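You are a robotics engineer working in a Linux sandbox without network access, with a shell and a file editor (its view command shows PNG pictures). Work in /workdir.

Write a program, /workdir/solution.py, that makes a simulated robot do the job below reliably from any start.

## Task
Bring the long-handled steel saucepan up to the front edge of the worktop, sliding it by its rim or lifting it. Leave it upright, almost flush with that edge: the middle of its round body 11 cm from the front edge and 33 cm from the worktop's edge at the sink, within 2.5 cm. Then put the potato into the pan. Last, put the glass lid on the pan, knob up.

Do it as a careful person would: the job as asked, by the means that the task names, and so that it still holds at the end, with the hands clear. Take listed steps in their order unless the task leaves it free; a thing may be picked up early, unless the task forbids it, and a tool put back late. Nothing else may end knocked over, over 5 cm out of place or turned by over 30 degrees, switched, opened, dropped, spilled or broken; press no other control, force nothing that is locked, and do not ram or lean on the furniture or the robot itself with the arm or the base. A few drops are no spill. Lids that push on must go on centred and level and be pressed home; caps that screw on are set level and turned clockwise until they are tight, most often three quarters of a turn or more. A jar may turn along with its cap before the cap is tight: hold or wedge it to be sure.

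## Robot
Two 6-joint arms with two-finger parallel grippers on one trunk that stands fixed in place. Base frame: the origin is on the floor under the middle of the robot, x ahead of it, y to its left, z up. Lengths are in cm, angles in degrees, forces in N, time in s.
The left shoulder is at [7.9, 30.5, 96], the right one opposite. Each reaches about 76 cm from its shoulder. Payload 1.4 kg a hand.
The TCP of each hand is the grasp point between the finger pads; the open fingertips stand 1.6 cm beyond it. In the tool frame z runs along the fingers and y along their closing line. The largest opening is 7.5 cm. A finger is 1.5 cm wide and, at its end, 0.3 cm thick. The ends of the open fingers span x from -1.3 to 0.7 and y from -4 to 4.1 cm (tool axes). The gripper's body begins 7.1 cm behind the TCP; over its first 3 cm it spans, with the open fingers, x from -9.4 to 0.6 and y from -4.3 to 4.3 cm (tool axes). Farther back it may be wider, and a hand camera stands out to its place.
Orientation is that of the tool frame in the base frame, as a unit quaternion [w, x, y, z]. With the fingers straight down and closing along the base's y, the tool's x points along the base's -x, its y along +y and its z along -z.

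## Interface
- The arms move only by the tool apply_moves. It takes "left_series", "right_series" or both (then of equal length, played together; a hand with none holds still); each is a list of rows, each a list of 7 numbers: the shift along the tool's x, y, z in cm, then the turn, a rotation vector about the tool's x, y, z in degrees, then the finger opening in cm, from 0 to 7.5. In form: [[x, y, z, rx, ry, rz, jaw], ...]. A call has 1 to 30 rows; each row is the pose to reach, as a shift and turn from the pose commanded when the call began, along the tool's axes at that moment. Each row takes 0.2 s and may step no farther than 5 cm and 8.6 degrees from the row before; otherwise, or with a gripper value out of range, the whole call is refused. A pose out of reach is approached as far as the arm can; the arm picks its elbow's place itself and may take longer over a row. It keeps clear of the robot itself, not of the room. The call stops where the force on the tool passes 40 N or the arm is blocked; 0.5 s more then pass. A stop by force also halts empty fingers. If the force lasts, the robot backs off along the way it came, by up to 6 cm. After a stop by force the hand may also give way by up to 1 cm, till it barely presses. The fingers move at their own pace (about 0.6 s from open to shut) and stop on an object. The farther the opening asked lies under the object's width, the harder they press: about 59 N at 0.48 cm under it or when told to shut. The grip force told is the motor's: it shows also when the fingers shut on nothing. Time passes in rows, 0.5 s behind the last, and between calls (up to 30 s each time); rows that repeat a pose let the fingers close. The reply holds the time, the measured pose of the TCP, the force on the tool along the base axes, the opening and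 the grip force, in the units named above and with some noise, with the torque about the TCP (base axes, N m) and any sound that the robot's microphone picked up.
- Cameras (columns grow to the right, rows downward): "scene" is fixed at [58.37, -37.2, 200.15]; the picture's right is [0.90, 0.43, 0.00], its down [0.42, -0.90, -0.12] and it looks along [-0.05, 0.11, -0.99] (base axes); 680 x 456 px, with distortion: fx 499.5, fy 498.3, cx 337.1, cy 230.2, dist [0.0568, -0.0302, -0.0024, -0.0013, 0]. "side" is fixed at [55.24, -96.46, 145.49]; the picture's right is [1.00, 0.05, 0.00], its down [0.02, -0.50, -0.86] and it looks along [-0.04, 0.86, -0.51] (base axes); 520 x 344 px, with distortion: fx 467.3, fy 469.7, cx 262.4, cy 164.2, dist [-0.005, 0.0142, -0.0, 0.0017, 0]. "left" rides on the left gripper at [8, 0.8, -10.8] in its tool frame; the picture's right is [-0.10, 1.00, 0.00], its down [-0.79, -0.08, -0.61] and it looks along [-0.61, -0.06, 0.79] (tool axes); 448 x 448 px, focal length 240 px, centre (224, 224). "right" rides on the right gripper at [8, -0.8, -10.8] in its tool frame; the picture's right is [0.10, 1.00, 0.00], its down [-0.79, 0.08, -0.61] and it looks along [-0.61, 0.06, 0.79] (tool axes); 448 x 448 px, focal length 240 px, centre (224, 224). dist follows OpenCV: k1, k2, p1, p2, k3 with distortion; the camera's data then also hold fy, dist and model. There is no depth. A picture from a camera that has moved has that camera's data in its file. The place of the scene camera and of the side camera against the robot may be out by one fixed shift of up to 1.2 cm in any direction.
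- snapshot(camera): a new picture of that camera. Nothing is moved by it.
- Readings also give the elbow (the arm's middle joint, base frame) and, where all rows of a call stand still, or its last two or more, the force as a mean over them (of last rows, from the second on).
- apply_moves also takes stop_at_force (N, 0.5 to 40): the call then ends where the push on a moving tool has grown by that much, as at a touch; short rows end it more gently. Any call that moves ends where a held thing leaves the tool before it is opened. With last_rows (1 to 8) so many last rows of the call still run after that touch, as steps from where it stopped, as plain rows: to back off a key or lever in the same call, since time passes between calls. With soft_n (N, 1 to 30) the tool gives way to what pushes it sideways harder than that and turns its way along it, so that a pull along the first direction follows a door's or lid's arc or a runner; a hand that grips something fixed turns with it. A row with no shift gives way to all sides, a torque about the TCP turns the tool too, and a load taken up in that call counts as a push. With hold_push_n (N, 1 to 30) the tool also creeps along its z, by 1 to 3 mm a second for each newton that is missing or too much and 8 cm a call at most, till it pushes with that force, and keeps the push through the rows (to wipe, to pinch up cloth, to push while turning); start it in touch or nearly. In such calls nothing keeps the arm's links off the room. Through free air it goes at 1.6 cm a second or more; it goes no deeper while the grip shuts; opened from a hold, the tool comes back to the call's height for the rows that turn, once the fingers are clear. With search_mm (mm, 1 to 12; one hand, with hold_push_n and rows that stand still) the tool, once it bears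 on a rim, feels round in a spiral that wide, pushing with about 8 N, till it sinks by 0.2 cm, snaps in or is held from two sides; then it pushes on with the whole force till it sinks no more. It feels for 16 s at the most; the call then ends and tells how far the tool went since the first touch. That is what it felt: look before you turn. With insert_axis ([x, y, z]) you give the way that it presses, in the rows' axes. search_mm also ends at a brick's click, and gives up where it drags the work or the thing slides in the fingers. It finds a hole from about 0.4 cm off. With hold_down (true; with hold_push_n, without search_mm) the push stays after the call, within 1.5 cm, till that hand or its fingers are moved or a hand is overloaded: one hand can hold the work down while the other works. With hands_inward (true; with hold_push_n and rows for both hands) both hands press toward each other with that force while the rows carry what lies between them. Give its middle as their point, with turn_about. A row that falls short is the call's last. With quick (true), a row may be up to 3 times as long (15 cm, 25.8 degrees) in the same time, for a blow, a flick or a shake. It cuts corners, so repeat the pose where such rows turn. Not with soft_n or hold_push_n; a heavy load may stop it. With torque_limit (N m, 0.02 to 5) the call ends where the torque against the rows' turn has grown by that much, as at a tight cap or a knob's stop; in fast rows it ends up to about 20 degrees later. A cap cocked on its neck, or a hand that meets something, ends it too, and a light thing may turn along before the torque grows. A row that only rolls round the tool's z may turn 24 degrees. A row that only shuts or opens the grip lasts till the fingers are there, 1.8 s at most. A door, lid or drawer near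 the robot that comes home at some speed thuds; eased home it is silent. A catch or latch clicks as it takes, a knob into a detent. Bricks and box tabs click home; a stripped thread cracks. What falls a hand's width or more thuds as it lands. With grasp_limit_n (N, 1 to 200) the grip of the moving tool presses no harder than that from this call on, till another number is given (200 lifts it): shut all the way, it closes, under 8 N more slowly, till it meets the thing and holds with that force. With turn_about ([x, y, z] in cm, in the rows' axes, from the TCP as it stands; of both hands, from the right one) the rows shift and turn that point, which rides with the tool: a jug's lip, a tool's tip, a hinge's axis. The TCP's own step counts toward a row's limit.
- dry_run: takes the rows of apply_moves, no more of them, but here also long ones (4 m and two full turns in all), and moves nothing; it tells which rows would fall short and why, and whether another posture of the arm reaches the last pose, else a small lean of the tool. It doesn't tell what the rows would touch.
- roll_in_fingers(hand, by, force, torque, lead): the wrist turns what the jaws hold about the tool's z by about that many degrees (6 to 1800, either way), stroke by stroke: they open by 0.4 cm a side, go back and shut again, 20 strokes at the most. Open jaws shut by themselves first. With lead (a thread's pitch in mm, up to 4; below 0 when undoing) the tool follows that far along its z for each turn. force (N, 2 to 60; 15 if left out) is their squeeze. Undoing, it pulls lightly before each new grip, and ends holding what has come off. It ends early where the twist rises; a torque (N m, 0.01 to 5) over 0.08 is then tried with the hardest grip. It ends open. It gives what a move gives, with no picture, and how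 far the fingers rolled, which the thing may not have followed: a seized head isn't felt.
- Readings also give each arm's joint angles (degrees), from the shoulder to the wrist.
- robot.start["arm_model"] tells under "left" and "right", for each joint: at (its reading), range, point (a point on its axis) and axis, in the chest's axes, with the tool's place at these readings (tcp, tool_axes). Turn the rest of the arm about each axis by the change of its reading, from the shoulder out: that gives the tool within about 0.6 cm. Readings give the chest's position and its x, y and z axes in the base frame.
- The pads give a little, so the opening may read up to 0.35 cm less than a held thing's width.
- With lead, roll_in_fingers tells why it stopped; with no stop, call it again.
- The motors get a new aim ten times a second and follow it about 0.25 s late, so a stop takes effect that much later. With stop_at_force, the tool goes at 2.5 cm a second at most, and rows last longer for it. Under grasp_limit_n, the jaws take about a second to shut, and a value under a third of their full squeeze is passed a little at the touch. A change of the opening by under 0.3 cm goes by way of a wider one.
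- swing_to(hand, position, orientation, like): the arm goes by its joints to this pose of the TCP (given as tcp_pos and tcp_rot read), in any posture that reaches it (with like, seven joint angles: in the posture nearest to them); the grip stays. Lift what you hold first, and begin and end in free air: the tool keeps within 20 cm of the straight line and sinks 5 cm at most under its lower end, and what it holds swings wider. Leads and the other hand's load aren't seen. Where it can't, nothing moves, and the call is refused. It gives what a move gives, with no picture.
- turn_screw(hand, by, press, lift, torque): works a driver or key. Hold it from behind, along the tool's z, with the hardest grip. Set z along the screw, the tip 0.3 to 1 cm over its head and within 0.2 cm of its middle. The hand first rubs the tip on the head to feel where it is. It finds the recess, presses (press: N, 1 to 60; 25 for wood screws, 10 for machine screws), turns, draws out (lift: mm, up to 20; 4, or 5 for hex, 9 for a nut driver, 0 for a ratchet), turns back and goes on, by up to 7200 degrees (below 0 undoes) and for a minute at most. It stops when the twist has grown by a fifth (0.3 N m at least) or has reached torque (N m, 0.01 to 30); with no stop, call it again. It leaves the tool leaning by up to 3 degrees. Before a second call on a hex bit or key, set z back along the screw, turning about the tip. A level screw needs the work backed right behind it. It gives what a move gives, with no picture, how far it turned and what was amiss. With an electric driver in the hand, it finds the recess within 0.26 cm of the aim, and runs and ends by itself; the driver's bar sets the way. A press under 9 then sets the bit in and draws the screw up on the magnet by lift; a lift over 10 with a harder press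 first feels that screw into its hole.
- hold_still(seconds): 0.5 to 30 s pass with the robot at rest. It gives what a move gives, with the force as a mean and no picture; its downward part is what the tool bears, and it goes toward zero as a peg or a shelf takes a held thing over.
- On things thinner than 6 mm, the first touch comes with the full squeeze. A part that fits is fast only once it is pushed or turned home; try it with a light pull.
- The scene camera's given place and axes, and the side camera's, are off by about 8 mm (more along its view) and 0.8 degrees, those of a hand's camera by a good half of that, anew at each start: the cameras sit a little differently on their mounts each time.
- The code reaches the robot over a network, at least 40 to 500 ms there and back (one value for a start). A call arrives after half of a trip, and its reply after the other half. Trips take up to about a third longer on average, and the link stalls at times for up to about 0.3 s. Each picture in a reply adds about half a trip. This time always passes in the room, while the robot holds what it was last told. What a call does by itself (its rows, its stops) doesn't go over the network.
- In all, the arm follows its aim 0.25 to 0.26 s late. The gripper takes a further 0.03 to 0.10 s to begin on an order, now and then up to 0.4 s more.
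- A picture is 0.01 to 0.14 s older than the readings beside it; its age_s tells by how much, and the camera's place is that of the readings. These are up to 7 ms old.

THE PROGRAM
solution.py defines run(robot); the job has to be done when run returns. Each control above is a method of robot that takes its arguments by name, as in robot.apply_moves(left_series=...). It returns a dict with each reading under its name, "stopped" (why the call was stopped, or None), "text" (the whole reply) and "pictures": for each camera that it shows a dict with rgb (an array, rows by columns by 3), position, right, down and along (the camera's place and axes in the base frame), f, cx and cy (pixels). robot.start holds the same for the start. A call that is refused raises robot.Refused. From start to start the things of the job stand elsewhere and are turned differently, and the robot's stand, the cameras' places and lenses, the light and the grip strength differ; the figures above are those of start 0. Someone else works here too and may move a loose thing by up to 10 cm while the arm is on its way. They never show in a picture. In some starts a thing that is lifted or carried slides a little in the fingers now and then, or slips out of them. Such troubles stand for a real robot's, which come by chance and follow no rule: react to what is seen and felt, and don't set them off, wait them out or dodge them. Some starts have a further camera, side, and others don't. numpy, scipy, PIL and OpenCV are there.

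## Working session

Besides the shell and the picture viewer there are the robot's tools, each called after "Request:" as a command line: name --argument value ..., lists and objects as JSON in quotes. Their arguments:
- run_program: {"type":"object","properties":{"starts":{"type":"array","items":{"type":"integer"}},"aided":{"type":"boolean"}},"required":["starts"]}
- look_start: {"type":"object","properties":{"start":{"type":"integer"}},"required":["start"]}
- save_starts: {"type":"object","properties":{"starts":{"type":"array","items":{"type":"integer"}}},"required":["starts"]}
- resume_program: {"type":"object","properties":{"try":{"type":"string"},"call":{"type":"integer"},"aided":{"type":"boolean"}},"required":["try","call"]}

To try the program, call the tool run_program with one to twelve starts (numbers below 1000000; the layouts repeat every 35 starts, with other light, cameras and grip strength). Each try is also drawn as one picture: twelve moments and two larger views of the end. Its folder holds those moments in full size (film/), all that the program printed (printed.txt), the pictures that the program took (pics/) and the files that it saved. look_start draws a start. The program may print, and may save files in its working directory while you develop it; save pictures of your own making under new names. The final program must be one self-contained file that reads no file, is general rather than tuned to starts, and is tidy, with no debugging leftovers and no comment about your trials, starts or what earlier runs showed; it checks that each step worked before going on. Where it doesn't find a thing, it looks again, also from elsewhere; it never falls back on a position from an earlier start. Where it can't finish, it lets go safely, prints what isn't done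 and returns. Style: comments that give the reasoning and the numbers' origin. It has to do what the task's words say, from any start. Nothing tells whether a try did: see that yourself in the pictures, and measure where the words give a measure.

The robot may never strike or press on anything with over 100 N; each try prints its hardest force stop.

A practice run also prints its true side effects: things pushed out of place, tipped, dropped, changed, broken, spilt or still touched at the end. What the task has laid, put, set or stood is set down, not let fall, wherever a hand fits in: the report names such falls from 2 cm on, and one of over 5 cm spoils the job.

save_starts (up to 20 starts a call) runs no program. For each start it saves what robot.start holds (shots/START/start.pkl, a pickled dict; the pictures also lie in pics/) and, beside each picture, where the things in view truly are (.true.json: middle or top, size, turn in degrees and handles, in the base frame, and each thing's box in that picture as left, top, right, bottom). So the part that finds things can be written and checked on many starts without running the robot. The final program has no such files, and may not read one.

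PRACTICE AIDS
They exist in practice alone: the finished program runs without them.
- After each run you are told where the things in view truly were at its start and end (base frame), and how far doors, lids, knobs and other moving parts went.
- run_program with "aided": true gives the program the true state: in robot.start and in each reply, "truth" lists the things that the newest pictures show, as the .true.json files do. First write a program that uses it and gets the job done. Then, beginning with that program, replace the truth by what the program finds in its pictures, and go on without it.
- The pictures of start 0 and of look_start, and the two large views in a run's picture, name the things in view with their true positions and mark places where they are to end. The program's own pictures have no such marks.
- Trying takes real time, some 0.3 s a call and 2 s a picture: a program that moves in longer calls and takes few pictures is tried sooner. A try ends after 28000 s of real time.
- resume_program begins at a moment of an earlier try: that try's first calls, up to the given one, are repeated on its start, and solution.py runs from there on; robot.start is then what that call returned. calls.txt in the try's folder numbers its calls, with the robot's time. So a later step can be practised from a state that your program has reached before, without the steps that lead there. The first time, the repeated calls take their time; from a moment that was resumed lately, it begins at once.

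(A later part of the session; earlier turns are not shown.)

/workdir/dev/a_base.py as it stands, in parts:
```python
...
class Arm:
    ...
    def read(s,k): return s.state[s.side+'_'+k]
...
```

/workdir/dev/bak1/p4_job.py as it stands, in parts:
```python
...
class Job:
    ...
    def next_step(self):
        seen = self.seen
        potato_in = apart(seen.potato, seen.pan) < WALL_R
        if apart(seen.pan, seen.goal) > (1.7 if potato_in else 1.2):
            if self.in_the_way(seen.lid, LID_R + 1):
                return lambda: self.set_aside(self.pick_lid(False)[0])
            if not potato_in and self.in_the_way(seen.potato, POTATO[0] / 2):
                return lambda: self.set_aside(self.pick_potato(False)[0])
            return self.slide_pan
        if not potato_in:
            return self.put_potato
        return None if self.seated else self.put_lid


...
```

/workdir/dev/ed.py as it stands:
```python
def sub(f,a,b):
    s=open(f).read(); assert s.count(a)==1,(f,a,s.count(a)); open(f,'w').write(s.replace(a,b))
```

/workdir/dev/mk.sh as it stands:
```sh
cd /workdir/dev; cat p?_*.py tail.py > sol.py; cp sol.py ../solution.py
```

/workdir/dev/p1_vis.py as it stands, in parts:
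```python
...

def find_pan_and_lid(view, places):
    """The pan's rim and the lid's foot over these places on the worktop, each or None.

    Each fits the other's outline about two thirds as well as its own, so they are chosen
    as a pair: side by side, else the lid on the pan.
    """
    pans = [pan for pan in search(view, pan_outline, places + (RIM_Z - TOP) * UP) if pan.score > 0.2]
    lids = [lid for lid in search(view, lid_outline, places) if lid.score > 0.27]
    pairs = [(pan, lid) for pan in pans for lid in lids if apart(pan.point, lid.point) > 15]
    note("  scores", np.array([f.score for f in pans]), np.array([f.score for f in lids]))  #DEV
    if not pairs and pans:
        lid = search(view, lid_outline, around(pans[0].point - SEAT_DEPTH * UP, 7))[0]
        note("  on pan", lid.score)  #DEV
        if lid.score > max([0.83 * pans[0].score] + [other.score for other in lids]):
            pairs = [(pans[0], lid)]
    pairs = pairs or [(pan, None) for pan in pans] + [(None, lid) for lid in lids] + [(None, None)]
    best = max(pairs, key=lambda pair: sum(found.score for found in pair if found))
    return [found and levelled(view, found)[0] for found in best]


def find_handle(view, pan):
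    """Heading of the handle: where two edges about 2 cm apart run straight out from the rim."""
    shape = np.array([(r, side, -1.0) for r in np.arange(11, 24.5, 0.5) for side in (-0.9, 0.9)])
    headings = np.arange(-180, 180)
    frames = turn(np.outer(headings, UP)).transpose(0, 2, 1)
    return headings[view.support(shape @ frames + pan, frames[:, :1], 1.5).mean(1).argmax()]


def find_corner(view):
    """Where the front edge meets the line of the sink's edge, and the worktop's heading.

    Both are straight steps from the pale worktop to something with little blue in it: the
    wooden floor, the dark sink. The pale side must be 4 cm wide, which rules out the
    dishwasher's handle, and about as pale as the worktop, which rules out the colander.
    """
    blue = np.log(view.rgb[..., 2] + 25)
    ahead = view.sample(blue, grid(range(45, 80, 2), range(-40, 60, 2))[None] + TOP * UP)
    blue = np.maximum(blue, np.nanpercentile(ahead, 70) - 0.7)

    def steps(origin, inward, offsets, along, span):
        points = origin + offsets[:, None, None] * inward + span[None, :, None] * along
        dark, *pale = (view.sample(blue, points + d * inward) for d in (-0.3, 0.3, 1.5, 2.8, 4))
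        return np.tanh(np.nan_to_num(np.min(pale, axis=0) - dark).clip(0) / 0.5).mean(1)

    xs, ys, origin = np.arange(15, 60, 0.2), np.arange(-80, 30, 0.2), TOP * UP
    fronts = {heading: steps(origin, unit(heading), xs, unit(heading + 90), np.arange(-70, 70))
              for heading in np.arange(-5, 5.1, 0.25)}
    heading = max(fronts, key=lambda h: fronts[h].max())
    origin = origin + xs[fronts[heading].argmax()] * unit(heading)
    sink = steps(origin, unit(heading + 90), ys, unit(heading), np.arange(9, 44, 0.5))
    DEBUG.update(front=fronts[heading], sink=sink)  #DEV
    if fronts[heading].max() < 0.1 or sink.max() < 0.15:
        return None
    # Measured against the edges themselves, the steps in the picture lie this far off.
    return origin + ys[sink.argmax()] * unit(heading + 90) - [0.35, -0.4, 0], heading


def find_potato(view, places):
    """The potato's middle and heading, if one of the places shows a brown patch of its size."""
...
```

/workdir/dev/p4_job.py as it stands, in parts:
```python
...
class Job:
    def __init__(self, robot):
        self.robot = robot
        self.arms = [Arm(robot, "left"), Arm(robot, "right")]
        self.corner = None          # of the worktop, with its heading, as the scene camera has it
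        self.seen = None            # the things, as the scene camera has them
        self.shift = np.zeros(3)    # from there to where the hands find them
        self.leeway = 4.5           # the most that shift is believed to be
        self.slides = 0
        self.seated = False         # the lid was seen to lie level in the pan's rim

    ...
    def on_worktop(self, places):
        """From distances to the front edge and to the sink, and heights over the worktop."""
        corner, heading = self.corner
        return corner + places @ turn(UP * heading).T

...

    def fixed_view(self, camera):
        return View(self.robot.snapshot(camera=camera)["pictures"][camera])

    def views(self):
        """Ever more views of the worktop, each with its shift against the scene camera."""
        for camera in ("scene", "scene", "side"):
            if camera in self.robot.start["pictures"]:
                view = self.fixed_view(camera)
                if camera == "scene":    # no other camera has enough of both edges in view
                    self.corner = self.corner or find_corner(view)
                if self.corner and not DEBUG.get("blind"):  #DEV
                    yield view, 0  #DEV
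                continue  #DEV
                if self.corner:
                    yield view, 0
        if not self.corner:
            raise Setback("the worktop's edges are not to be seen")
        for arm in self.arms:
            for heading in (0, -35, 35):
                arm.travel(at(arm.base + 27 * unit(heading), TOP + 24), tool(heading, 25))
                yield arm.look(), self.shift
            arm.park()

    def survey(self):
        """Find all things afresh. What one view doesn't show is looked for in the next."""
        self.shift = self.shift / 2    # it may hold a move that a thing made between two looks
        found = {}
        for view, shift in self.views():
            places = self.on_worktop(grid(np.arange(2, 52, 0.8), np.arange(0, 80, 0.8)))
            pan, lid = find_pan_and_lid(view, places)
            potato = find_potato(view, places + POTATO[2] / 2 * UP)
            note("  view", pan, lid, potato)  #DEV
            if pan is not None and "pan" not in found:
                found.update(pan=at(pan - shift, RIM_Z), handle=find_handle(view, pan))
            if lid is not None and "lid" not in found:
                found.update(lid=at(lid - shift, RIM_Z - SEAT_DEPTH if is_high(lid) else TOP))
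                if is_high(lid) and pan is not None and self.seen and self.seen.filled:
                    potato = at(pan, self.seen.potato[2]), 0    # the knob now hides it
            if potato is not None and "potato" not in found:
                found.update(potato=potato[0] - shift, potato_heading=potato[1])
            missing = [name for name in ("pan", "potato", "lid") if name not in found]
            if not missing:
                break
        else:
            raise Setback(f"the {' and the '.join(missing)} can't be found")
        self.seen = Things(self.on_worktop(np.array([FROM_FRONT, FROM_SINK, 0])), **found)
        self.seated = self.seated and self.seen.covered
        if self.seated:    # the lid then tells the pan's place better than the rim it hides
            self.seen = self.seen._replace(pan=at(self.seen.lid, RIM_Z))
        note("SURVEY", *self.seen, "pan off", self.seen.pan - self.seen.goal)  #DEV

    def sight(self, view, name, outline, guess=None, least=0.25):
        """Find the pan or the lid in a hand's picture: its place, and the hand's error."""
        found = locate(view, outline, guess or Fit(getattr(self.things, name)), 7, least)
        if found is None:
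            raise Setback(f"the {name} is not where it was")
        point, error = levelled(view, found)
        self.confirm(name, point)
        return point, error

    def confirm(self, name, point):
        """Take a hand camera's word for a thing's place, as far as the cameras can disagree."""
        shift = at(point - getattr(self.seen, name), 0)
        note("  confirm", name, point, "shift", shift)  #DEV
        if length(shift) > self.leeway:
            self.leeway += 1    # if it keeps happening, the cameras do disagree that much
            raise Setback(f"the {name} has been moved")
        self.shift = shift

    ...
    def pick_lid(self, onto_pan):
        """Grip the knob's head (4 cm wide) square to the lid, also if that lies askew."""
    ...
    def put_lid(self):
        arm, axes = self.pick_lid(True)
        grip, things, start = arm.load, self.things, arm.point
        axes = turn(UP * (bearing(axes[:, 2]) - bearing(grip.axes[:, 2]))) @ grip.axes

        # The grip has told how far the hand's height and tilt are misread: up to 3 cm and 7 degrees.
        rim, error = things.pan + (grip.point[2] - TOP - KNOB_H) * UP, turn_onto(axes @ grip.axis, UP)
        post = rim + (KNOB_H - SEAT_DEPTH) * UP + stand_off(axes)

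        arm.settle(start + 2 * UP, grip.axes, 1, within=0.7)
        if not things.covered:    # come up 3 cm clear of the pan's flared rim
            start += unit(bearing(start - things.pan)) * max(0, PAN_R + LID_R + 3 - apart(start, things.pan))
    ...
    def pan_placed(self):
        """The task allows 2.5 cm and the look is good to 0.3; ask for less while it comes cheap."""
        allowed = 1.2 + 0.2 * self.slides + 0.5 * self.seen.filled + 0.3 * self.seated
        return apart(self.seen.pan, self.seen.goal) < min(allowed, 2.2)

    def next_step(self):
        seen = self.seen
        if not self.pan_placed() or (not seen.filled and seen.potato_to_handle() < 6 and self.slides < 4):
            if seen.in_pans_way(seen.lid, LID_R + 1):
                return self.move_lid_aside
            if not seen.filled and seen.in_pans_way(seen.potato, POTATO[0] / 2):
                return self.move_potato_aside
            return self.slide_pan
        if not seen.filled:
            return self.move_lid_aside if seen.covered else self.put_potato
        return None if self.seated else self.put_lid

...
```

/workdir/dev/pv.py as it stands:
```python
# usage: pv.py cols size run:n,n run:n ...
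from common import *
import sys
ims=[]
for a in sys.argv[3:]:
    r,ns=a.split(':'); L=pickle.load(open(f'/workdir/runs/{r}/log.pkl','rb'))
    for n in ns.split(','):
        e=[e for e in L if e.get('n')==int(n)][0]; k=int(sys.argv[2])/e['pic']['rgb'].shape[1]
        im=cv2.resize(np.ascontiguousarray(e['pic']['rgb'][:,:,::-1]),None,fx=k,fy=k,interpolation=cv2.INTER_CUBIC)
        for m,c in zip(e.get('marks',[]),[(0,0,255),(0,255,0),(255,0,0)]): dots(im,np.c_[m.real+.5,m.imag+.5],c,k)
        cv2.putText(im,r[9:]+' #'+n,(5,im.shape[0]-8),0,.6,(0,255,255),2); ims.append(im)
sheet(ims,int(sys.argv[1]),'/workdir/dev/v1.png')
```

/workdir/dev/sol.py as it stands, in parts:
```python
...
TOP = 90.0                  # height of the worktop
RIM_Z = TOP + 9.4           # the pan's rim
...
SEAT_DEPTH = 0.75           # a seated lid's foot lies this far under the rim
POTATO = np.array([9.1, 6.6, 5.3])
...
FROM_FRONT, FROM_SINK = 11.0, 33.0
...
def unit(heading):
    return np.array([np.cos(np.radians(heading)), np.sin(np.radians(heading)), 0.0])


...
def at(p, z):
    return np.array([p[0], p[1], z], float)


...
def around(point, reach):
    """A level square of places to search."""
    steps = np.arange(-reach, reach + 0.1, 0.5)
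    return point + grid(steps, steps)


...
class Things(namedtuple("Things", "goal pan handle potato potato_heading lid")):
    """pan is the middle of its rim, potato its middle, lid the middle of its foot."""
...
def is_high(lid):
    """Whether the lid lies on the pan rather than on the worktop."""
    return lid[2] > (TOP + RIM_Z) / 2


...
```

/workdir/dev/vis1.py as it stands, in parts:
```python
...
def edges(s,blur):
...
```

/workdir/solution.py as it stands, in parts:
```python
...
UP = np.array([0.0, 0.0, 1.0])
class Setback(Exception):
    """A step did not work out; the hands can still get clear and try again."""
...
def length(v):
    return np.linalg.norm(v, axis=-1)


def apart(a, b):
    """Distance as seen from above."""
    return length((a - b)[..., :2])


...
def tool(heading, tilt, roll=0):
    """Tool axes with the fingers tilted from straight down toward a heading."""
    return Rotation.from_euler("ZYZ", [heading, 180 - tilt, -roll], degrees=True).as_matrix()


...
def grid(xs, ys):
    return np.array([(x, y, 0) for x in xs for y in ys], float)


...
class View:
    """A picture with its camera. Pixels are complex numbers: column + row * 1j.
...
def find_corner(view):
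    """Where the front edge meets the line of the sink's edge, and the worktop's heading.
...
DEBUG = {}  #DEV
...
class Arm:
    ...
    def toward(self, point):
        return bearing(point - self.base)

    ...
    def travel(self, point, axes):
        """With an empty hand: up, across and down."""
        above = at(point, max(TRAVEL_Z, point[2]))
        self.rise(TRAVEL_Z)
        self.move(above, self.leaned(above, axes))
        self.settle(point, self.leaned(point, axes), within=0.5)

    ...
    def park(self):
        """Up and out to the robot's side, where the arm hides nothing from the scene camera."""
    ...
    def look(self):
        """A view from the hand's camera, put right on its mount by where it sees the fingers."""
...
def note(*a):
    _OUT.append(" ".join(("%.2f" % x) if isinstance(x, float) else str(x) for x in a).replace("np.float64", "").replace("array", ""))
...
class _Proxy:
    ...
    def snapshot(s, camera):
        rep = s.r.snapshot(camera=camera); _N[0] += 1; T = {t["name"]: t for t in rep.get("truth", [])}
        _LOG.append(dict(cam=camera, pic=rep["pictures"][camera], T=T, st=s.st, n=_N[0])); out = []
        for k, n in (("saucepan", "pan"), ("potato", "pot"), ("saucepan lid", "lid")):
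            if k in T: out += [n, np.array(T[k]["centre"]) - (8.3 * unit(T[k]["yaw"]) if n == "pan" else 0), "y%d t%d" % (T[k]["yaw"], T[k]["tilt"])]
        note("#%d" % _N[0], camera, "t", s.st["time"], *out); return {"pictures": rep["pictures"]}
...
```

```bash
cd /workdir/dev; python3 - <<'E'
from ed import sub
sub('p1_vis.py','''    # Measured against the edges themselves, the steps in the picture lie this far off.
''','''    # Checked against measured distances, the steps in the picture lie this far off the edges.
''')
sub('p1_vis.py','- [0.35, -0.4, 0], heading','- [0.45, -0.6, 0], heading')
sub('p4_job.py','''        """The task allows 2.5 cm and the look is good to 0.3; ask for less while it comes cheap."""
        allowed = 1.2 + 0.2 * self.slides + 0.5 * self.seen.filled + 0.3 * self.seated
        return apart(self.seen.pan, self.seen.goal) < min(allowed, 2.2)''','''        """The task allows 2.5 cm and the look is good to 0.5; ask for less while it comes cheap."""
        allowed = 1 + 0.2 * self.slides + 0.4 * self.seen.filled + 0.3 * self.seated
        return apart(self.seen.pan, self.seen.goal) < min(allowed, 2)''')
sub('p4_job.py','''        if length(shift) > self.leeway:''','''        if max(length(shift), length(shift - self.shift)) > self.leeway:''')
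E
sh mk.sh; echo 'DEBUG["blind"]=True' >> ../solution.py
```

```text
(no output)
```

Request:
run_program --starts '[140,143,149]' --aided true

```text
start 140: the program ran to its end; ended at 241 s after 166 calls; force stops 0; side effects: none; picture: runs/014_start140/film.png
truly, at the start (base frame, cm): saucepan middle [72.0, -34.1, 94.9], turned -90.0 degrees; long worktop top [47.0, 22.0, 90.0], turned -90.0 degrees; potato middle [45.2, -45.6, 92.6], turned -173.0 degrees; saucepan lid middle [50.0, 3.0, 92.9], turned -90.0 degrees; dishwasher program dial middle [34.5, -15.7, 79.7], turned to 0.0 degrees (shut 0.0, open 240.0); cutlery drawer middle [53.2, 40.5, 72.7], slid to 0.0 (shut 0.0, open 46.0); bottle brush middle [63.5, 10.0, 93.2], turned -92.0 degrees
truly, at the end (base frame, cm): saucepan middle [72.0, -34.1, 94.9], turned -90.0 degrees; long worktop top [47.0, 22.0, 90.0], turned -90.0 degrees; potato middle [45.2, -45.6, 92.6], turned -173.0 degrees; saucepan lid middle [50.0, 3.0, 92.9], turned -90.0 degrees
truly, parts that move: dishwasher program dial turns from 0 (shut) to 240 (open) degrees: 0 at the start, 0 to 0 on the way, 0 at the end; cutlery drawer slides from 0 (shut) to 460 (open) mm: 0 at the start, 0 to 0 on the way, 0 at the end; dishwasher power button slides from 0 (shut) to 2 (open) mm: -0 at the start, -0 to -0 on the way, -0 at the end
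Looking again: neither arm reaches the pan's rim
Looking again: neither arm reaches the pan's rim
Looking again: neither arm reaches the pan's rim
Looking again: neither arm reaches the pan's rim
Looking again: neither arm reaches the pan's rim
Looking again: neither arm reaches the pan's rim
Looking again: neither arm reaches the pan's rim
Looking again: neither arm reaches the pan's rim
Looking again: neither arm reaches the pan's rim
Looking again: neither arm reaches the pan's rim
Looking again: neither arm reaches the pan's rim
Looking again: neither arm reaches the pan's rim
Looking again: neither arm reaches the pan's rim
Looking again: neither arm reaches the pan's rim
Looking again: neither arm reaches the pan's rim
Not done: the pan is not at the front edge; the potato is not in the pan; the lid is not on the pan

start 143: the program ran to its end; ended at 460 s after 271 calls; force stops 0; side effects: none; picture: runs/014_start143/film.png
truly, at the start (base frame, cm): saucepan middle [71.5, -26.6, 94.9], turned -90.0 degrees; long worktop top [52.0, 32.0, 90.0], turned -90.0 degrees; potato middle [47.0, -38.9, 92.6], turned 122.0 degrees; saucepan lid middle [53.7, 21.6, 92.9], turned -86.0 degrees; dishwasher start button middle [40.4, -33.5, 79.1], slid to -0.0 (shut 0.0, open 0.2); dishwasher program dial middle [39.5, -5.7, 79.7], turned to 0.0 degrees (shut 0.0, open 240.0); dishwasher power button middle [40.4, 0.0, 79.1], slid to -0.0 (shut 0.0, open 0.2); cutlery drawer middle [58.2, 50.5, 72.7], slid to 0.0 (shut 0.0, open 46.0); bottle brush middle [68.5, 20.0, 93.2], turned -92.0 degrees
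truly, at the end (base frame, cm): saucepan middle [71.5, -26.6, 94.9], turned -90.0 degrees; long worktop top [52.0, 32.0, 90.0], turned -90.0 degrees; potato middle [47.0, -38.9, 92.6], turned 122.0 degrees; saucepan lid middle [53.7, 21.6, 92.9], turned -86.0 degrees
truly, parts that move: dishwasher start button slides from 0 (shut) to 2 (open) mm: -0 at the start, -0 to -0 on the way, -0 at the end; dishwasher program dial turns from 0 (shut) to 240 (open) degrees: 0 at the start, 0 to 0 on the way, 0 at the end; dishwasher power button slides from 0 (shut) to 2 (open) mm: -0 at the start, -0 to -0 on the way, -0 at the end; cutlery drawer slides from 0 (shut) to 460 (open) mm: 0 at the start, 0 to 0 on the way, 0 at the end
Looking again: neither arm reaches the pan's rim
Looking again: neither arm reaches the pan's rim
Looking again: neither arm reaches the pan's rim
Looking again: neither arm reaches the pan's rim
Looking again: neither arm reaches the pan's rim
Looking again: neither arm reaches the pan's rim
Looking again: neither arm reaches the pan's rim
Looking again: neither arm reaches the pan's rim
Looking again: neither arm reaches the pan's rim
Looking again: neither arm reaches the pan's rim
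Looking again: neither arm reaches the pan's rim
Looking again: neither arm reaches the pan's rim
Looking again: neither arm reaches the pan's rim
Looking again: neither arm reaches the pan's rim
Looking again: neither arm reaches the pan's rim
Not done: the pan is not at the front edge; the potato is not in the pan; the lid is not on the pan

start 149: the program ran to its end; ended at 394 s after 253 calls; force stops 0; side effects: none; picture: runs/014_start149/film.png
truly, at the start (base frame, cm): saucepan middle [66.9, -21.3, 94.9], turned -90.0 degrees; long worktop top [47.0, 42.0, 90.0], turned -90.0 degrees; potato middle [42.3, -29.9, 92.6], turned 87.0 degrees; saucepan lid middle [49.7, 27.9, 92.9], turned -90.0 degrees; dishwasher start button middle [35.4, -23.6, 79.1], slid to -0.0 (shut 0.0, open 0.2); dishwasher power button middle [35.4, 10.0, 79.1], slid to -0.0 (shut 0.0, open 0.2); bottle brush middle [63.5, 30.0, 93.2], turned -92.0 degrees; cutlery drawer middle [53.2, 60.5, 72.7], slid to 0.0 (shut 0.0, open 46.0); dish brush middle [70.5, 27.0, 92.0], turned -86.0 degrees
truly, at the end (base frame, cm): saucepan middle [47.4, -5.5, 94.9], turned -56.0 degrees; long worktop top [47.0, 42.0, 90.0], turned -90.0 degrees; potato middle [43.0, 1.7, 93.1], turned -142.0 degrees; saucepan lid middle [42.7, 1.3, 101.6], turned -126.0 degrees
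truly, parts that move: dishwasher start button slides from 0 (shut) to 2 (open) mm: -0 at the start, -0 to -0 on the way, -0 at the end; dishwasher power button slides from 0 (shut) to 2 (open) mm: -0 at the start, -0 to -0 on the way, -0 at the end; cutlery drawer slides from 0 (shut) to 460 (open) mm: 0 at the start, 0 to 0 on the way, 0 at the end; dishwasher program dial turns from 0 (shut) to 240 (open) degrees: 0 at the start, 0 to 0 on the way, 0 at the end
Looking again: the fingers missed the potato
Looking again: the potato can't be found
Looking again: the lid slipped out of the fingers
Done: the pan stands at the front edge, with the potato in it and the lid on.
```

```bash
cd /workdir/dev; sh mk.sh; for s in 140 143; do grep -E "^#|view|SURVEY" /workdir/runs/014_start$s/notes.txt | awk '{print} /SURVEY/{exit}' | cut -c1-170; echo; done; grep -E "^#.*scene|view|SURVEY|STEP|SETB" /workdir/runs/014_start149/notes.txt | awk '!/scene/ || !(n++%2)' | cut -c1-150
```

```text
#7 scene t 10.50 pan [ 72.  -25.8  94.9] y-90 t0 pot [ 45.2 -45.6  92.6] y-173 t0 lid [50.   3.  92.9] y-90 t0
#8 scene t 10.50 pan [ 72.  -25.8  94.9] y-90 t0 pot [ 45.2 -45.6  92.6] y-173 t0 lid [50.   3.  92.9] y-90 t0
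#9 side t 10.50 pan [ 72.  -25.8  94.9] y-90 t0 pot [ 45.2 -45.6  92.6] y-173 t0 lid [50.   3.  92.9] y-90 t0
#12 left t 14.50 pan [ 72.  -25.8  94.9] y-90 t0 pot [ 45.2 -45.6  92.6] y-173 t0 lid [50.   3.  92.9] y-90 t0
  view [ 85.14 -23.05 106.12] [49.99  2.82 90.41] None
#15 left t 19.10 pan [ 72.  -25.8  94.9] y-90 t0 pot [ 45.2 -45.6  92.6] y-173 t0 lid [50.   3.  92.9] y-90 t0
  view [ 76.05 -30.37  98.43] [49.8   2.57 90.59] (([ 47.88, -52.7 ,  92.65]), (28.773823927340583))
SURVEY [ 42.97 -19.98  90.  ] [ 85.14 -23.05  99.4 ] 124 [ 47.88 -52.7   92.65] 28.77 [49.99  2.82 90.  ] pan off [42.17 -3.07  9.4 ]

#7 scene t 10.70 pan [ 71.5 -18.3  94.9] y-90 t0 pot [ 47.  -38.9  92.6] y122 t0 lid [53.7 21.6 92.9] y-86 t0
#8 scene t 10.70 pan [ 71.5 -18.3  94.9] y-90 t0 pot [ 47.  -38.9  92.6] y122 t0 lid [53.7 21.6 92.9] y-86 t0
#9 side t 10.70 pan [ 71.5 -18.3  94.9] y-90 t0 pot [ 47.  -38.9  92.6] y122 t0 lid [53.7 21.6 92.9] y-86 t0
#12 left t 15.10 pan [ 71.5 -18.3  94.9] y-90 t0 pot [ 47.  -38.9  92.6] y122 t0 lid [53.7 21.6 92.9] y-86 t0
  view [ 81.95 -21.52  96.49] [54.59 23.21 90.89] None
#15 left t 20.00 pan [ 71.5 -18.3  94.9] y-90 t0 pot [ 47.  -38.9  92.6] y122 t0 lid [53.7 21.6 92.9] y-86 t0
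  view [ 85.83 -23.3   97.06] [52.92 22.63 91.24] None
#18 left t 25.50 pan [ 71.5 -18.3  94.9] y-90 t0 pot [ 47.  -38.9  92.6] y122 t0 lid [53.7 21.6 92.9] y-86 t0
  view None None None
#22 right t 32.10 pan [ 71.5 -18.3  94.9] y-90 t0 pot [ 47.  -38.9  92.6] y122 t0 lid [53.7 21.6 92.9] y-86 t0
  view [ 75.79 -18.37  99.57] None (([ 49.59, -39.75,  92.65]), (-62.5964555523462))
SURVEY [51.35 -8.4  90.  ] [ 81.95 -21.52  99.4 ] -58 [ 49.59 -39.75  92.65] -62.60 [54.59 23.21 90.  ] pan off [ 30.6  -13.12   9.4 ]

#7 scene t 10.30 pan [ 66.9 -13.   94.9] y-90 t0 pot [ 42.3 -29.9  92.6] y87 t0 lid [49.7 27.9 92.9] y-90 t0
  view [ 67.57 -13.81  99.88] [49.85 28.11 89.81] None
  view [ 68.12 -13.27 100.14] [50.44 28.3  89.78] (([ 41.94, -27.47,  92.65]), (87.24337008802573))
SURVEY [42.95  1.19 90.  ] [ 67.57 -13.81  99.4 ] 79 [ 41.94 -27.47  92.65] 87.24 [49.85 28.11 90.  ] pan off [ 24.62 -15.     9.4 ]
STEP slide_pan
#33 scene t 56.40 pan [40.84  1.91 94.9 ] y-173 t0 pot [ 42.3 -29.9  92.6] y87 t0 lid [49.7 27.9 92.9] y-90 t0
  view None [49.94 27.98 89.75] None
  view [40.78  1.61 98.77] [50.49 28.32 90.02] (([ 42.06, -27.67,  92.65]), (-86.84387287726899))
SURVEY [42.95  1.19 90.  ] [41.04  1.11 99.4 ] -174 [ 42.33 -28.17  92.65] -86.84 [50.21 27.47 90.  ] pan off [-1.9  -0.08  9.4 ]
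STEP slide_pan
#60 scene t 106.50 pan [43.26  2.   94.9 ] y-89 t0 pot [ 42.3 -29.9  92.6] y87 t0 lid [49.7 27.9 92.9] y-90 t0
  view None [50.09 27.91 89.96] None
  view [43.97  1.88 99.06] [50.4  28.33 89.94] (([ 42.08, -27.54,  92.65]), (-87.54245977204873))
SURVEY [42.95  1.19 90.  ] [44.08  1.58 99.4 ] -95 [ 42.18 -27.84  92.65] -87.54 [50.2  27.61 90.  ] pan off [1.13 0.39 9.4 ]
STEP slide_pan
#85 scene t 151.10 pan [42.76  1.38 94.9 ] y-56 t0 pot [ 42.3 -29.9  92.6] y87 t0 lid [49.7 27.9 92.9] y-90 t0
  view None [49.97 27.81 89.88] None
  view [43.59  1.37 99.02] [50.48 28.41 89.94] (([ 42.26, -27.3 ,  92.65]), (-57.21465021347278))
SURVEY [42.95  1.19 90.  ] [43.75  1.24 99.4 ] -57 [ 42.43 -27.43  92.65] -57.21 [50.13 27.67 90.  ] pan off [0.8  0.05 9.4 ]
STEP put_potato
SETBACK the fingers missed the potato
#110 scene t 182.20 pan [42.76  1.38 94.9 ] y-56 t0 pot [ 42.3 -30.   92.6] y85 t0 lid [49.7 27.9 92.9] y-90 t0
  view None [50.14 27.86 90.12] None
  view [43.66  1.27 99.01] [50.47 28.54 90.17] (([ 41.98, -27.48,  92.65]), (83.46883231353837))
SURVEY [42.95  1.19 90.  ] [43.94  1.98 99.4 ] -57 [ 42.26 -26.77  92.65] 83.47 [50.42 28.57 90.  ] pan off [0.99 0.79 9.4 ]
STEP put_potato
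#147 scene t 235.80 pan [42.76  1.38 94.9 ] y-56 t0 pot [43.   1.7 93.1] y-142 t0 lid [49.7 27.9 92.9] y-90 t0
  view None [50.06 27.84 89.96] None
  view [43.44  1.13 99.24] [50.48 28.28 90.19] None
  view None None None
  view [ 84.64 -33.92  96.26] [ 94.95 -30.71  96.73] None
  view [ 82.85 -34.76 100.06] [ 81.44 -31.99 104.36] None
  view [42.76  1.52 98.72] [ 85.64 -15.22  92.07] None
SETBACK the potato can't be found
#170 scene t 274.10 pan [42.76  1.38 94.9 ] y-56 t0 pot [43.   1.7 93.1] y-142 t0 lid [49.7 27.9 92.9] y-90 t0
  view None [50.03 28.02 89.87] (([40.86,  4.67, 92.65]), (-44.8438819424501))
  view [43.67  1.38 99.19] None (([39.8 ,  1.76, 92.65]), (-11.567441472461658))
SURVEY [42.95  1.19 90.  ] [43.96  1.63 99.4 ] -57 [41.15  4.91 92.65] -44.84 [50.32 28.26 90.  ] pan off [1.01 0.44 9.4 ]
STEP put_lid
SETBACK the lid slipped out of the fingers
#197 scene t 315.30 pan [42.76  1.38 94.9 ] y-56 t0 pot [43.   1.7 93.1] y-142 t0 lid [50.2 27.8 92.9] y-89 t0
  view None [50.51 27.78 89.93] (([41.08,  4.62, 92.65]), (-44.91912814621205))
  view [43.59  1.33 99.33] [50.91 28.37 90.05] (([36.88,  2.89, 92.65]), (-82.26941214215088))
SURVEY [42.95  1.19 90.  ] [43.81  1.58 99.4 ] -54 [41.3   4.87 92.65] -44.92 [50.73 28.02 90.  ] pan off [0.86 0.39 9.4 ]
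STEP put_lid
#244 scene t 379.00 pan [42.76  1.38 94.9 ] y-56 t0 pot [43.   1.7 93.1] y-142 t0 lid [ 42.7   1.3 101.6] y-126 t0
  view None None None
  view [42.99  1.89 99.53] [43.41  1.42 98.84] (([37.15,  2.92, 92.65]), (-3.7108361437752695))
SURVEY [42.95  1.19 90.  ] [43.85  1.54 99.4 ] -57 [43.43  2.01 92.65] 0 [43.85  1.54 98.65] pan off [0.9  0.35 9.4 ]
```

```bash
cd /workdir/dev; python3 - <<'E'
from ed import sub
s=open('p4_job.py').read()
a=s.index('    def fixed_view('); b=s.index('            pan, lid = find_pan_and_lid')
s=s[:a]+'''    def views(self):
        """Ever more views: each with the places it can judge, and its shift against the scene's."""
        stretch = grid(np.arange(2, 52, 0.8), np.arange(0, 80, 0.8))    # from the sink to the rack
        for _ in range(2):
            view = View(self.robot.snapshot(camera="scene")["pictures"]["scene"])
            self.corner = self.corner or find_corner(view)
            if DEBUG.get("blind"): continue  #DEV
            if self.corner:
                yield view, self.on_worktop(stretch), 0
        if not self.corner:    # no other camera has enough of both edges in view
            raise Setback("the worktop's edges are not to be seen")

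        # The hands look down from three spots. Their misread tilt spoils all beyond 35 cm.
        places = self.on_worktop(stretch) + self.shift
        for spot in self.on_worktop(grid([10], [30, 8, 58]) + 24 * UP):
            arm, other = sorted(self.arms, key=lambda arm: apart(arm.base, spot))
            other.park()
            arm.travel(spot, tool(arm.toward(spot), 45))
            view = arm.look()
            yield view, places[apart(places, view.eye) < 35], self.shift

    def survey(self):
        """Find all things afresh. What one view doesn't show is looked for in the next."""
        found = {}
        for view, places, shift in self.views():
'''+s[b:]
open('p4_job.py','w').write(s)
sub('p4_job.py','''        note("SURVEY",''','''        self.shift = self.shift / 2    # it may hold a move that a thing made between two looks
        note("SURVEY",''')
E
sh mk.sh; python3 -c "import sol"; echo 'DEBUG["blind"]=True' >> ../solution.py
```

```text
(no output)
```

Request:
run_program --starts '[140,143,154,147]' --aided true

```text
start 140: the program ran to its end; ended at 436 s after 214 calls; force stops 0; side effects: none; picture: runs/015_start140/film.png
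truly, at the start (base frame, cm): saucepan middle [72.0, -34.1, 94.9], turned -90.0 degrees; long worktop top [47.0, 22.0, 90.0], turned -90.0 degrees; potato middle [45.2, -45.6, 92.6], turned -173.0 degrees; saucepan lid middle [50.0, 3.0, 92.9], turned -90.0 degrees; dishwasher program dial middle [34.5, -15.7, 79.7], turned to 0.0 degrees (shut 0.0, open 240.0); cutlery drawer middle [53.2, 40.5, 72.7], slid to 0.0 (shut 0.0, open 46.0); bottle brush middle [63.5, 10.0, 93.2], turned -92.0 degrees
truly, at the end (base frame, cm): saucepan middle [72.0, -34.1, 94.9], turned -90.0 degrees; long worktop top [47.0, 22.0, 90.0], turned -90.0 degrees; potato middle [45.2, -45.6, 92.6], turned -173.0 degrees; saucepan lid middle [50.0, 3.0, 92.9], turned -90.0 degrees
truly, parts that move: dishwasher program dial turns from 0 (shut) to 240 (open) degrees: 0 at the start, 0 to 0 on the way, 0 at the end; cutlery drawer slides from 0 (shut) to 460 (open) mm: 0 at the start, 0 to 0 on the way, 0 at the end
Looking again: the pan and the potato can't be found
Looking again: the pan and the potato can't be found
Looking again: the pan and the potato can't be found
Looking again: the pan and the potato can't be found
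Looking again: the pan and the potato can't be found
Looking again: the pan and the potato can't be found
Looking again: the pan and the potato can't be found
Looking again: the pan and the potato can't be found
Looking again: the pan and the potato can't be found
Looking again: the pan and the potato can't be found
Looking again: the pan and the potato can't be found
Looking again: the pan and the potato can't be found
Looking again: the pan and the potato can't be found
Looking again: the pan and the potato can't be found
Looking again: the pan and the potato can't be found
Looking again: the pan and the potato can't be found
Not done: the pan is not at the front edge; the potato is not in the pan; the lid is not on the pan

start 143: the program ran to its end; ended at 479 s after 214 calls; force stops 0; side effects: none; picture: runs/015_start143/film.png
truly, at the start (base frame, cm): saucepan middle [71.5, -26.6, 94.9], turned -90.0 degrees; long worktop top [52.0, 32.0, 90.0], turned -90.0 degrees; potato middle [47.0, -38.9, 92.6], turned 122.0 degrees; saucepan lid middle [53.7, 21.6, 92.9], turned -86.0 degrees; dishwasher start button middle [40.4, -33.5, 79.1], slid to -0.0 (shut 0.0, open 0.2); dishwasher program dial middle [39.5, -5.7, 79.7], turned to 0.0 degrees (shut 0.0, open 240.0); dishwasher power button middle [40.4, 0.0, 79.1], slid to -0.0 (shut 0.0, open 0.2); cutlery drawer middle [58.2, 50.5, 72.7], slid to 0.0 (shut 0.0, open 46.0); bottle brush middle [68.5, 20.0, 93.2], turned -92.0 degrees
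truly, at the end (base frame, cm): saucepan middle [71.5, -26.6, 94.9], turned -90.0 degrees; long worktop top [52.0, 32.0, 90.0], turned -90.0 degrees; potato middle [47.0, -38.9, 92.6], turned 122.0 degrees; saucepan lid middle [53.7, 21.6, 92.9], turned -86.0 degrees
truly, parts that move: dishwasher start button slides from 0 (shut) to 2 (open) mm: -0 at the start, -0 to -0 on the way, -0 at the end; dishwasher program dial turns from 0 (shut) to 240 (open) degrees: 0 at the start, 0 to 0 on the way, 0 at the end; dishwasher power button slides from 0 (shut) to 2 (open) mm: -0 at the start, -0 to -0 on the way, -0 at the end; cutlery drawer slides from 0 (shut) to 460 (open) mm: 0 at the start, 0 to 0 on the way, 0 at the end
Looking again: the potato and the lid can't be found
Looking again: the potato and the lid can't be found
Looking again: the potato and the lid can't be found
Looking again: the potato and the lid can't be found
Looking again: the potato and the lid can't be found
Looking again: the potato and the lid can't be found
Looking again: the potato and the lid can't be found
Looking again: the potato and the lid can't be found
Looking again: the potato and the lid can't be found
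Looking again: the potato and the lid can't be found
Looking again: the potato and the lid can't be found
Looking again: the potato and the lid can't be found
Looking again: the potato and the lid can't be found
Looking again: the potato and the lid can't be found
Looking again: the potato and the lid can't be found
Looking again: the potato and the lid can't be found
Not done: the pan is not at the front edge; the potato is not in the pan; the lid is not on the pan

start 154: the program ran to its end; ended at 551 s after 224 calls; force stops 0; side effects: none; picture: runs/015_start154/film.png
truly, at the start (base frame, cm): saucepan middle [65.6, 9.3, 94.9], turned -90.0 degrees; long worktop top [42.0, 67.0, 90.0], turned -90.0 degrees; potato middle [48.0, -1.0, 92.6], turned 171.0 degrees; saucepan lid middle [45.0, 48.0, 92.9], turned -90.0 degrees; colander tray middle [55.5, -45.5, 85.2], turned -90.0 degrees; dishwasher power button middle [30.4, 35.1, 79.1], slid to -0.0 (shut 0.0, open 0.2); dishwasher program dial middle [29.5, 29.3, 79.7], turned to 0.0 degrees (shut 0.0, open 240.0); waste cover middle [62.2, -44.2, 67.6], turned -90.0 degrees; bottle brush middle [58.5, 55.0, 93.2], turned -92.0 degrees; dish brush middle [65.5, 52.0, 92.0], turned -86.0 degrees
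truly, at the end (base frame, cm): saucepan middle [48.7, 19.8, 94.9], turned -32.0 degrees; long worktop top [42.0, 67.0, 90.0], turned -90.0 degrees; potato middle [48.0, -1.0, 92.6], turned 171.0 degrees; saucepan lid middle [45.0, 48.0, 92.9], turned -90.0 degrees; bottle brush middle [58.5, 55.0, 93.2], turned -92.0 degrees; colander tray middle [55.5, -45.5, 85.2], turned -90.0 degrees
truly, parts that move: dishwasher power button slides from 0 (shut) to 2 (open) mm: -0 at the start, -0 to -0 on the way, -0 at the end; dishwasher program dial turns from 0 (shut) to 240 (open) degrees: 0 at the start, 0 to 0 on the way, 0 at the end; tap spout turns from 0 (shut) to 50 (open) degrees: 0 at the start, 0 to 0 on the way, 0 at the end
Looking again: the lid is not where it was
Looking again: the lid has been moved
Looking again: the lid has been moved
Looking again: neither arm reaches the lid's knob
Looking again: the lid is not where it was
Looking again: the lid can't be found
Looking again: the lid has been moved
Looking again: the lid can't be found
Looking again: the lid can't be found
Looking again: the lid can't be found
Looking again: the lid can't be found
Looking again: the lid can't be found
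Looking again: the lid can't be found
Looking again: the lid can't be found
Looking again: the lid can't be found
Not done: the pan is not at the front edge; the potato is not in the pan; the lid is not on the pan

start 147: the program ran to its end; ended at 622 s after 275 calls; force stops 0; side effects: none; picture: runs/015_start147/film.png
truly, at the start (base frame, cm): saucepan middle [69.5, -24.7, 94.9], turned -90.0 degrees; long worktop top [47.0, 37.0, 90.0], turned -90.0 degrees; potato middle [54.5, -30.6, 92.6], turned 101.0 degrees; saucepan lid middle [49.3, 8.4, 92.9], turned -91.0 degrees; dishwasher start button middle [35.4, -28.5, 79.1], slid to -0.0 (shut 0.0, open 0.2); cutlery drawer middle [53.2, 55.5, 72.7], slid to 0.0 (shut 0.0, open 46.0); bottle brush middle [63.5, 25.0, 93.2], turned -92.0 degrees; dishwasher program dial middle [34.5, -0.7, 79.7], turned to 0.0 degrees (shut 0.0, open 240.0)
truly, at the end (base frame, cm): saucepan middle [37.9, -11.3, 94.9], turned -129.0 degrees; long worktop top [47.0, 37.0, 90.0], turned -90.0 degrees; potato middle [43.9, -5.0, 93.1], turned -139.0 degrees; saucepan lid middle [48.5, 16.6, 92.9], turned -82.0 degrees
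truly, parts that move: dishwasher start button slides from 0 (shut) to 2 (open) mm: -0 at the start, -0 to -0 on the way, -0 at the end; cutlery drawer slides from 0 (shut) to 460 (open) mm: 0 at the start, 0 to 0 on the way, 0 at the end; dishwasher program dial turns from 0 (shut) to 240 (open) degrees: 0 at the start, 0 to 0 on the way, 0 at the end
Looking again: the potato can't be found
Looking again: the potato can't be found
Looking again: the potato can't be found
Looking again: the potato can't be found
Looking again: the potato can't be found
Looking again: the potato can't be found
Looking again: the potato can't be found
Looking again: the potato can't be found
Looking again: the potato can't be found
Looking again: the potato can't be found
Looking again: the potato can't be found
Looking again: the potato can't be found
Looking again: the potato can't be found
Not done: the potato is not in the pan; the lid is not on the pan
```

```bash
cd /workdir/dev; sh mk.sh; for s in 140 143 154; do grep -E "^#.*(left|right)|view" /workdir/runs/015_start$s/notes.txt | head -6 | cut -c1-110; done; A=""; for s in 140 143 154; do A="$A 015_start$s:$(grep -E '^#.*(left|right)' /workdir/runs/015_start$s/notes.txt | head -3 | cut -d' ' -f1 | tr -d '#' | paste -sd,)"; done; python3 pv.py 3 380 $A
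```

```text
#11 right t 15.20 pan [ 72.  -25.8  94.9] y-90 t0 pot [ 45.2 -45.6  92.6] y-173 t0 lid [50.   3.  92.9] y-90 t
  view None [51.14  2.81 89.26] None
#14 right t 21.00 pan [ 72.  -25.8  94.9] y-90 t0 pot [ 45.2 -45.6  92.6] y-173 t0 lid [50.   3.  92.9] y-90 t
  view None None None
#18 left t 30.90 pan [ 72.  -25.8  94.9] y-90 t0 pot [ 45.2 -45.6  92.6] y-173 t0 lid [50.   3.  92.9] y-90 t0
  view None [49.96  2.53 90.59] None
#11 right t 17.00 pan [ 71.5 -18.3  94.9] y-90 t0 pot [ 47.  -38.9  92.6] y122 t0 lid [53.7 21.6 92.9] y-86 t0
  view [ 71.35 -18.18 100.84] None None
#14 right t 23.90 pan [ 71.5 -18.3  94.9] y-90 t0 pot [ 47.  -38.9  92.6] y122 t0 lid [53.7 21.6 92.9] y-86 t0
  view None None None
#18 left t 34.40 pan [ 71.5 -18.3  94.9] y-90 t0 pot [ 47.  -38.9  92.6] y122 t0 lid [53.7 21.6 92.9] y-86 t0
  view None None None
#10 left t 15.90 pan [65.6 17.6 94.9] y-90 t0 pot [48.  -1.  92.6] y171 t0 lid [45.  48.  92.9] y-90 t0
  view [65.88 17.22 99.94] [68.69 16.73 98.11] (([47.98, -1.96, 92.65]), (-28.482446021296763))
#14 left t 29.10 pan [65.6 17.6 94.9] y-90 t0 pot [48.  -1.  92.6] y171 t0 lid [45.  48.  92.9] y-90 t0
#16 left t 33.40 pan [65.6 17.6 94.9] y-90 t0 pot [48.  -1.  92.6] y171 t0 lid [45.  48.  92.9] y-90 t0
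#23 left t 46.20 pan [65.6 17.6 94.9] y-90 t0 pot [48.  -1.  92.6] y171 t0 lid [45.  48.  92.9] y-90 t0
  view [65.91 17.48 99.91] [68.34 16.95 98.48] (([48.07, -1.78, 92.65]), (-33.17314041019859))
```

View /workdir/dev/v1.png

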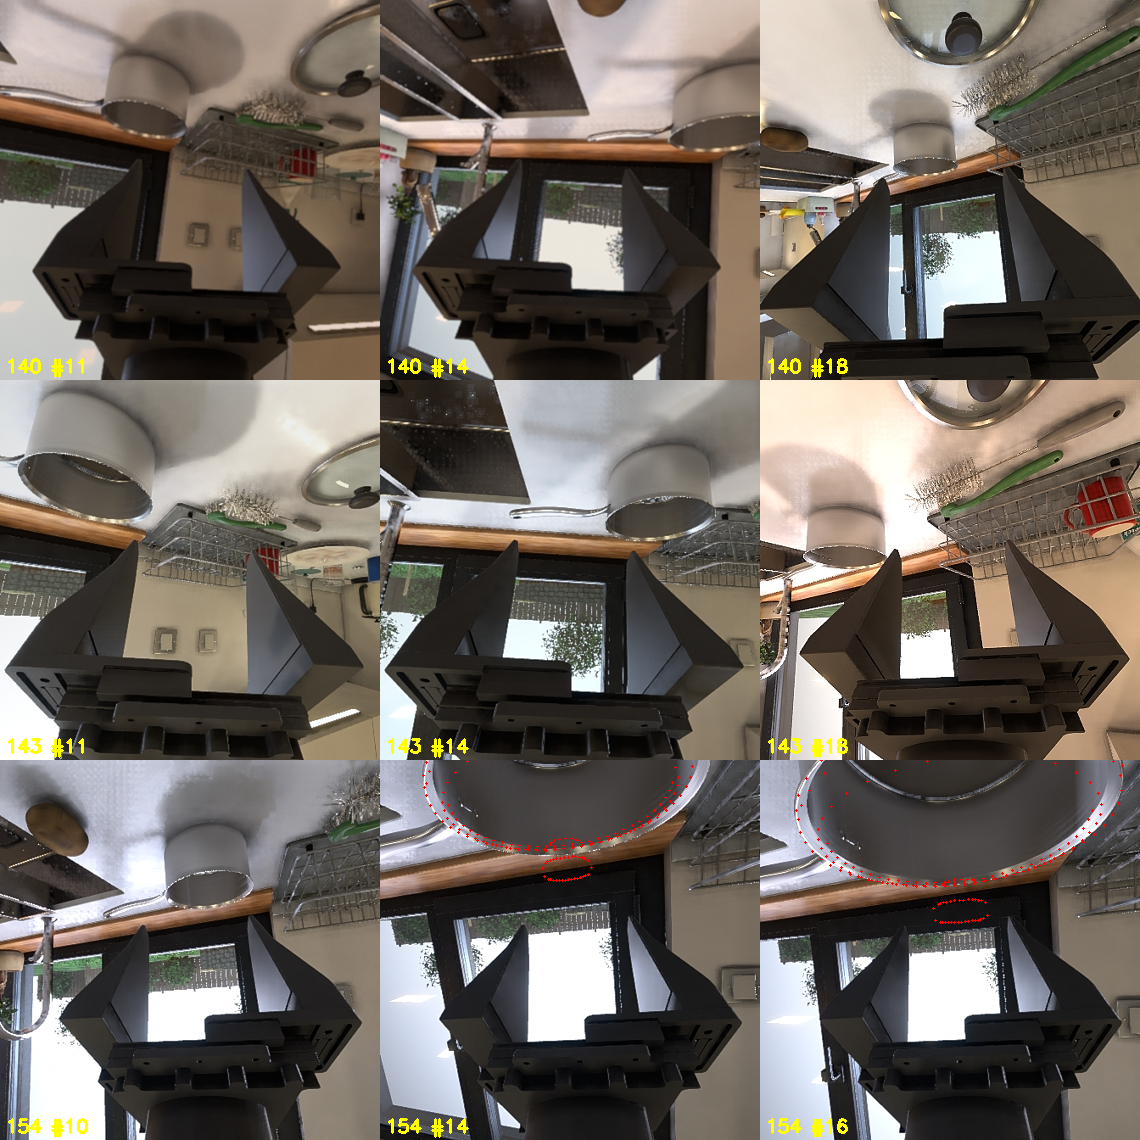

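```bash
cd /workdir/dev; python3 - <<'E'
from ed import sub
s=open('p4_job.py').read()
a=s.index('    def views('); b=s.index('    def sight(')
s=s[:a]+'''    def views(self, found):
        """Ever more views: each with the places it can judge, and its shift against the scene's."""
        stretch = grid(np.arange(2, 52, 0.8), np.arange(0, 80, 0.8))    # from the sink to the rack
        for _ in range(2):
            view = View(self.robot.snapshot(camera="scene")["pictures"]["scene"])
            self.corner = self.corner or find_corner(view)
            if DEBUG.get("blind"): continue  #DEV
            if self.corner:
                yield view, self.on_worktop(stretch), 0
        if not self.corner:    # no other camera has enough of both edges in view
            raise Setback("the worktop's edges are not to be seen")

        # The hands look round. Their misread tilt spoils what they see beyond 42 cm.
        places = self.on_worktop(stretch) + self.shift
        for reach, arm in itertools.product((27, 42), self.arms):
            for heading in (-35, 0, 35):
                spot = at(arm.base + reach * unit(heading), TOP + 24)
                if apart(places, spot).min() < 20:
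                    arm.travel(spot, tool(heading, 25))
                    view = arm.look()
                    yield view, places[apart(places, view.eye) < 42], self.shift
            arm.park()
        if "pan" in found:    # its wall may have hidden the potato
            pan = found["pan"] + self.shift
            arm = min(self.arms, key=lambda arm: apart(arm.base, pan))
            arm.travel(at(pan - 6 * unit(arm.toward(pan)), RIM_Z + 6), tool(arm.toward(pan), 10))
            yield arm.look(), around(at(pan, TOP), 5), self.shift

    def survey(self):
        """Find all things afresh. What one view doesn't show is looked for in the next."""
        found = {}
        for view, places, shift in self.views(found):
            pan, lid = find_pan_and_lid(view, places, self.lid_brought)
            potato = find_potato(view, places + POTATO[2] / 2 * UP)
            note("  view", pan, lid, potato)  #DEV
            if pan is not None and "pan" not in found:
                found.update(pan=at(pan - shift, RIM_Z), handle=find_handle(view, pan))
            if lid is not None and "lid" not in found:
                found.update(lid=at(lid - shift, RIM_Z - SEAT_DEPTH if is_high(lid) else TOP))
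                if is_high(lid):    # the potato was seen in the pan, and the knob now hides it
                    potato = at(pan, self.seen.potato[2]), 0
            if potato is not None and "potato" not in found:
                found.update(potato=potato[0] - shift, potato_heading=potato[1])
            missing = [name for name in ("pan", "potato", "lid") if name not in found]
            if not missing:
                break
        else:
            raise Setback(f"the {' and the '.join(missing)} can't be found")
        self.seen = Things(self.on_worktop(np.array([FROM_FRONT, FROM_SINK, 0])), **found)
        if not self.seen.covered:
            self.lid_brought = self.seated = False
        if self.seated:    # the lid then tells the pan's place better than the rim it hides
            self.seen = self.seen._replace(pan=at(self.seen.lid, RIM_Z))
        self.shift = self.shift / 2    # it may hold a move that a thing made between two looks
        note("SURVEY", *self.seen, "pan off", self.seen.pan - self.seen.goal)  #DEV

'''+s[b:]
open('p4_job.py','w').write(s)
sub('p4_job.py','''        self.seated = False         # the lid was''','''        self.lid_brought = False    # the lid was carried toward the pan, so it may lie on it
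        self.seated = False         # the lid was''')
sub('p4_job.py','''        arm, axes = self.pick_lid(True)
''','''        arm, axes = self.pick_lid(True)
        self.lid_brought = True
''')
sub('p4_job.py','return self.move_lid_aside if seen.covered else self.put_potato','return self.put_potato')
sub('p1_vis.py','def find_pan_and_lid(view, places):','def find_pan_and_lid(view, places, may_be_covered):')
sub('p1_vis.py','    if not pairs and pans:','    if may_be_covered and pans and not pairs:')
E
grep -n "find_handle" p?_*.py; sed -n '/^def find_pan_and_lid/,/^def find_corner/p' p1_vis.py | head -40
```

```text
p1_vis.py:229:def find_handle(view, pan):
p4_job.py:64:                found.update(pan=at(pan - shift, RIM_Z), handle=find_handle(view, pan))
def find_pan_and_lid(view, places, may_be_covered):
    """The pan's rim and the lid's foot over these places on the worktop, each or None.

    Each fits the other's outline about two thirds as well as its own, so they are chosen
    as a pair: side by side, else the lid on the pan.
    """
    pans = [pan for pan in search(view, pan_outline, places + (RIM_Z - TOP) * UP) if pan.score > 0.2]
    lids = [lid for lid in search(view, lid_outline, places) if lid.score > 0.27]
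    pairs = [(pan, lid) for pan in pans for lid in lids if apart(pan.point, lid.point) > 15]
    note("  scores", np.array([f.score for f in pans]), np.array([f.score for f in lids]))  #DEV
    if may_be_covered and pans and not pairs:
        lid = search(view, lid_outline, around(pans[0].point - SEAT_DEPTH * UP, 7))[0]
        note("  on pan", lid.score)  #DEV
        if lid.score > max([0.83 * pans[0].score] + [other.score for other in lids]):
            pairs = [(pans[0], lid)]
    pairs = pairs or [(pan, None) for pan in pans] + [(None, lid) for lid in lids] + [(None, None)]
    best = max(pairs, key=lambda pair: sum(found.score for found in pair if found))
    return [found and levelled(view, found)[0] for found in best]


def find_handle(view, pan):
    """Heading of the handle: where two edges about 2 cm apart run straight out from the rim."""
    shape = np.array([(r, side, -1.0) for r in np.arange(11, 24.5, 0.5) for side in (-0.9, 0.9)])
    headings = np.arange(-180, 180)
    frames = turn(np.outer(headings, UP)).transpose(0, 2, 1)
    return headings[view.support(shape @ frames + pan, frames[:, :1], 1.5).mean(1).argmax()]


def find_corner(view):
```

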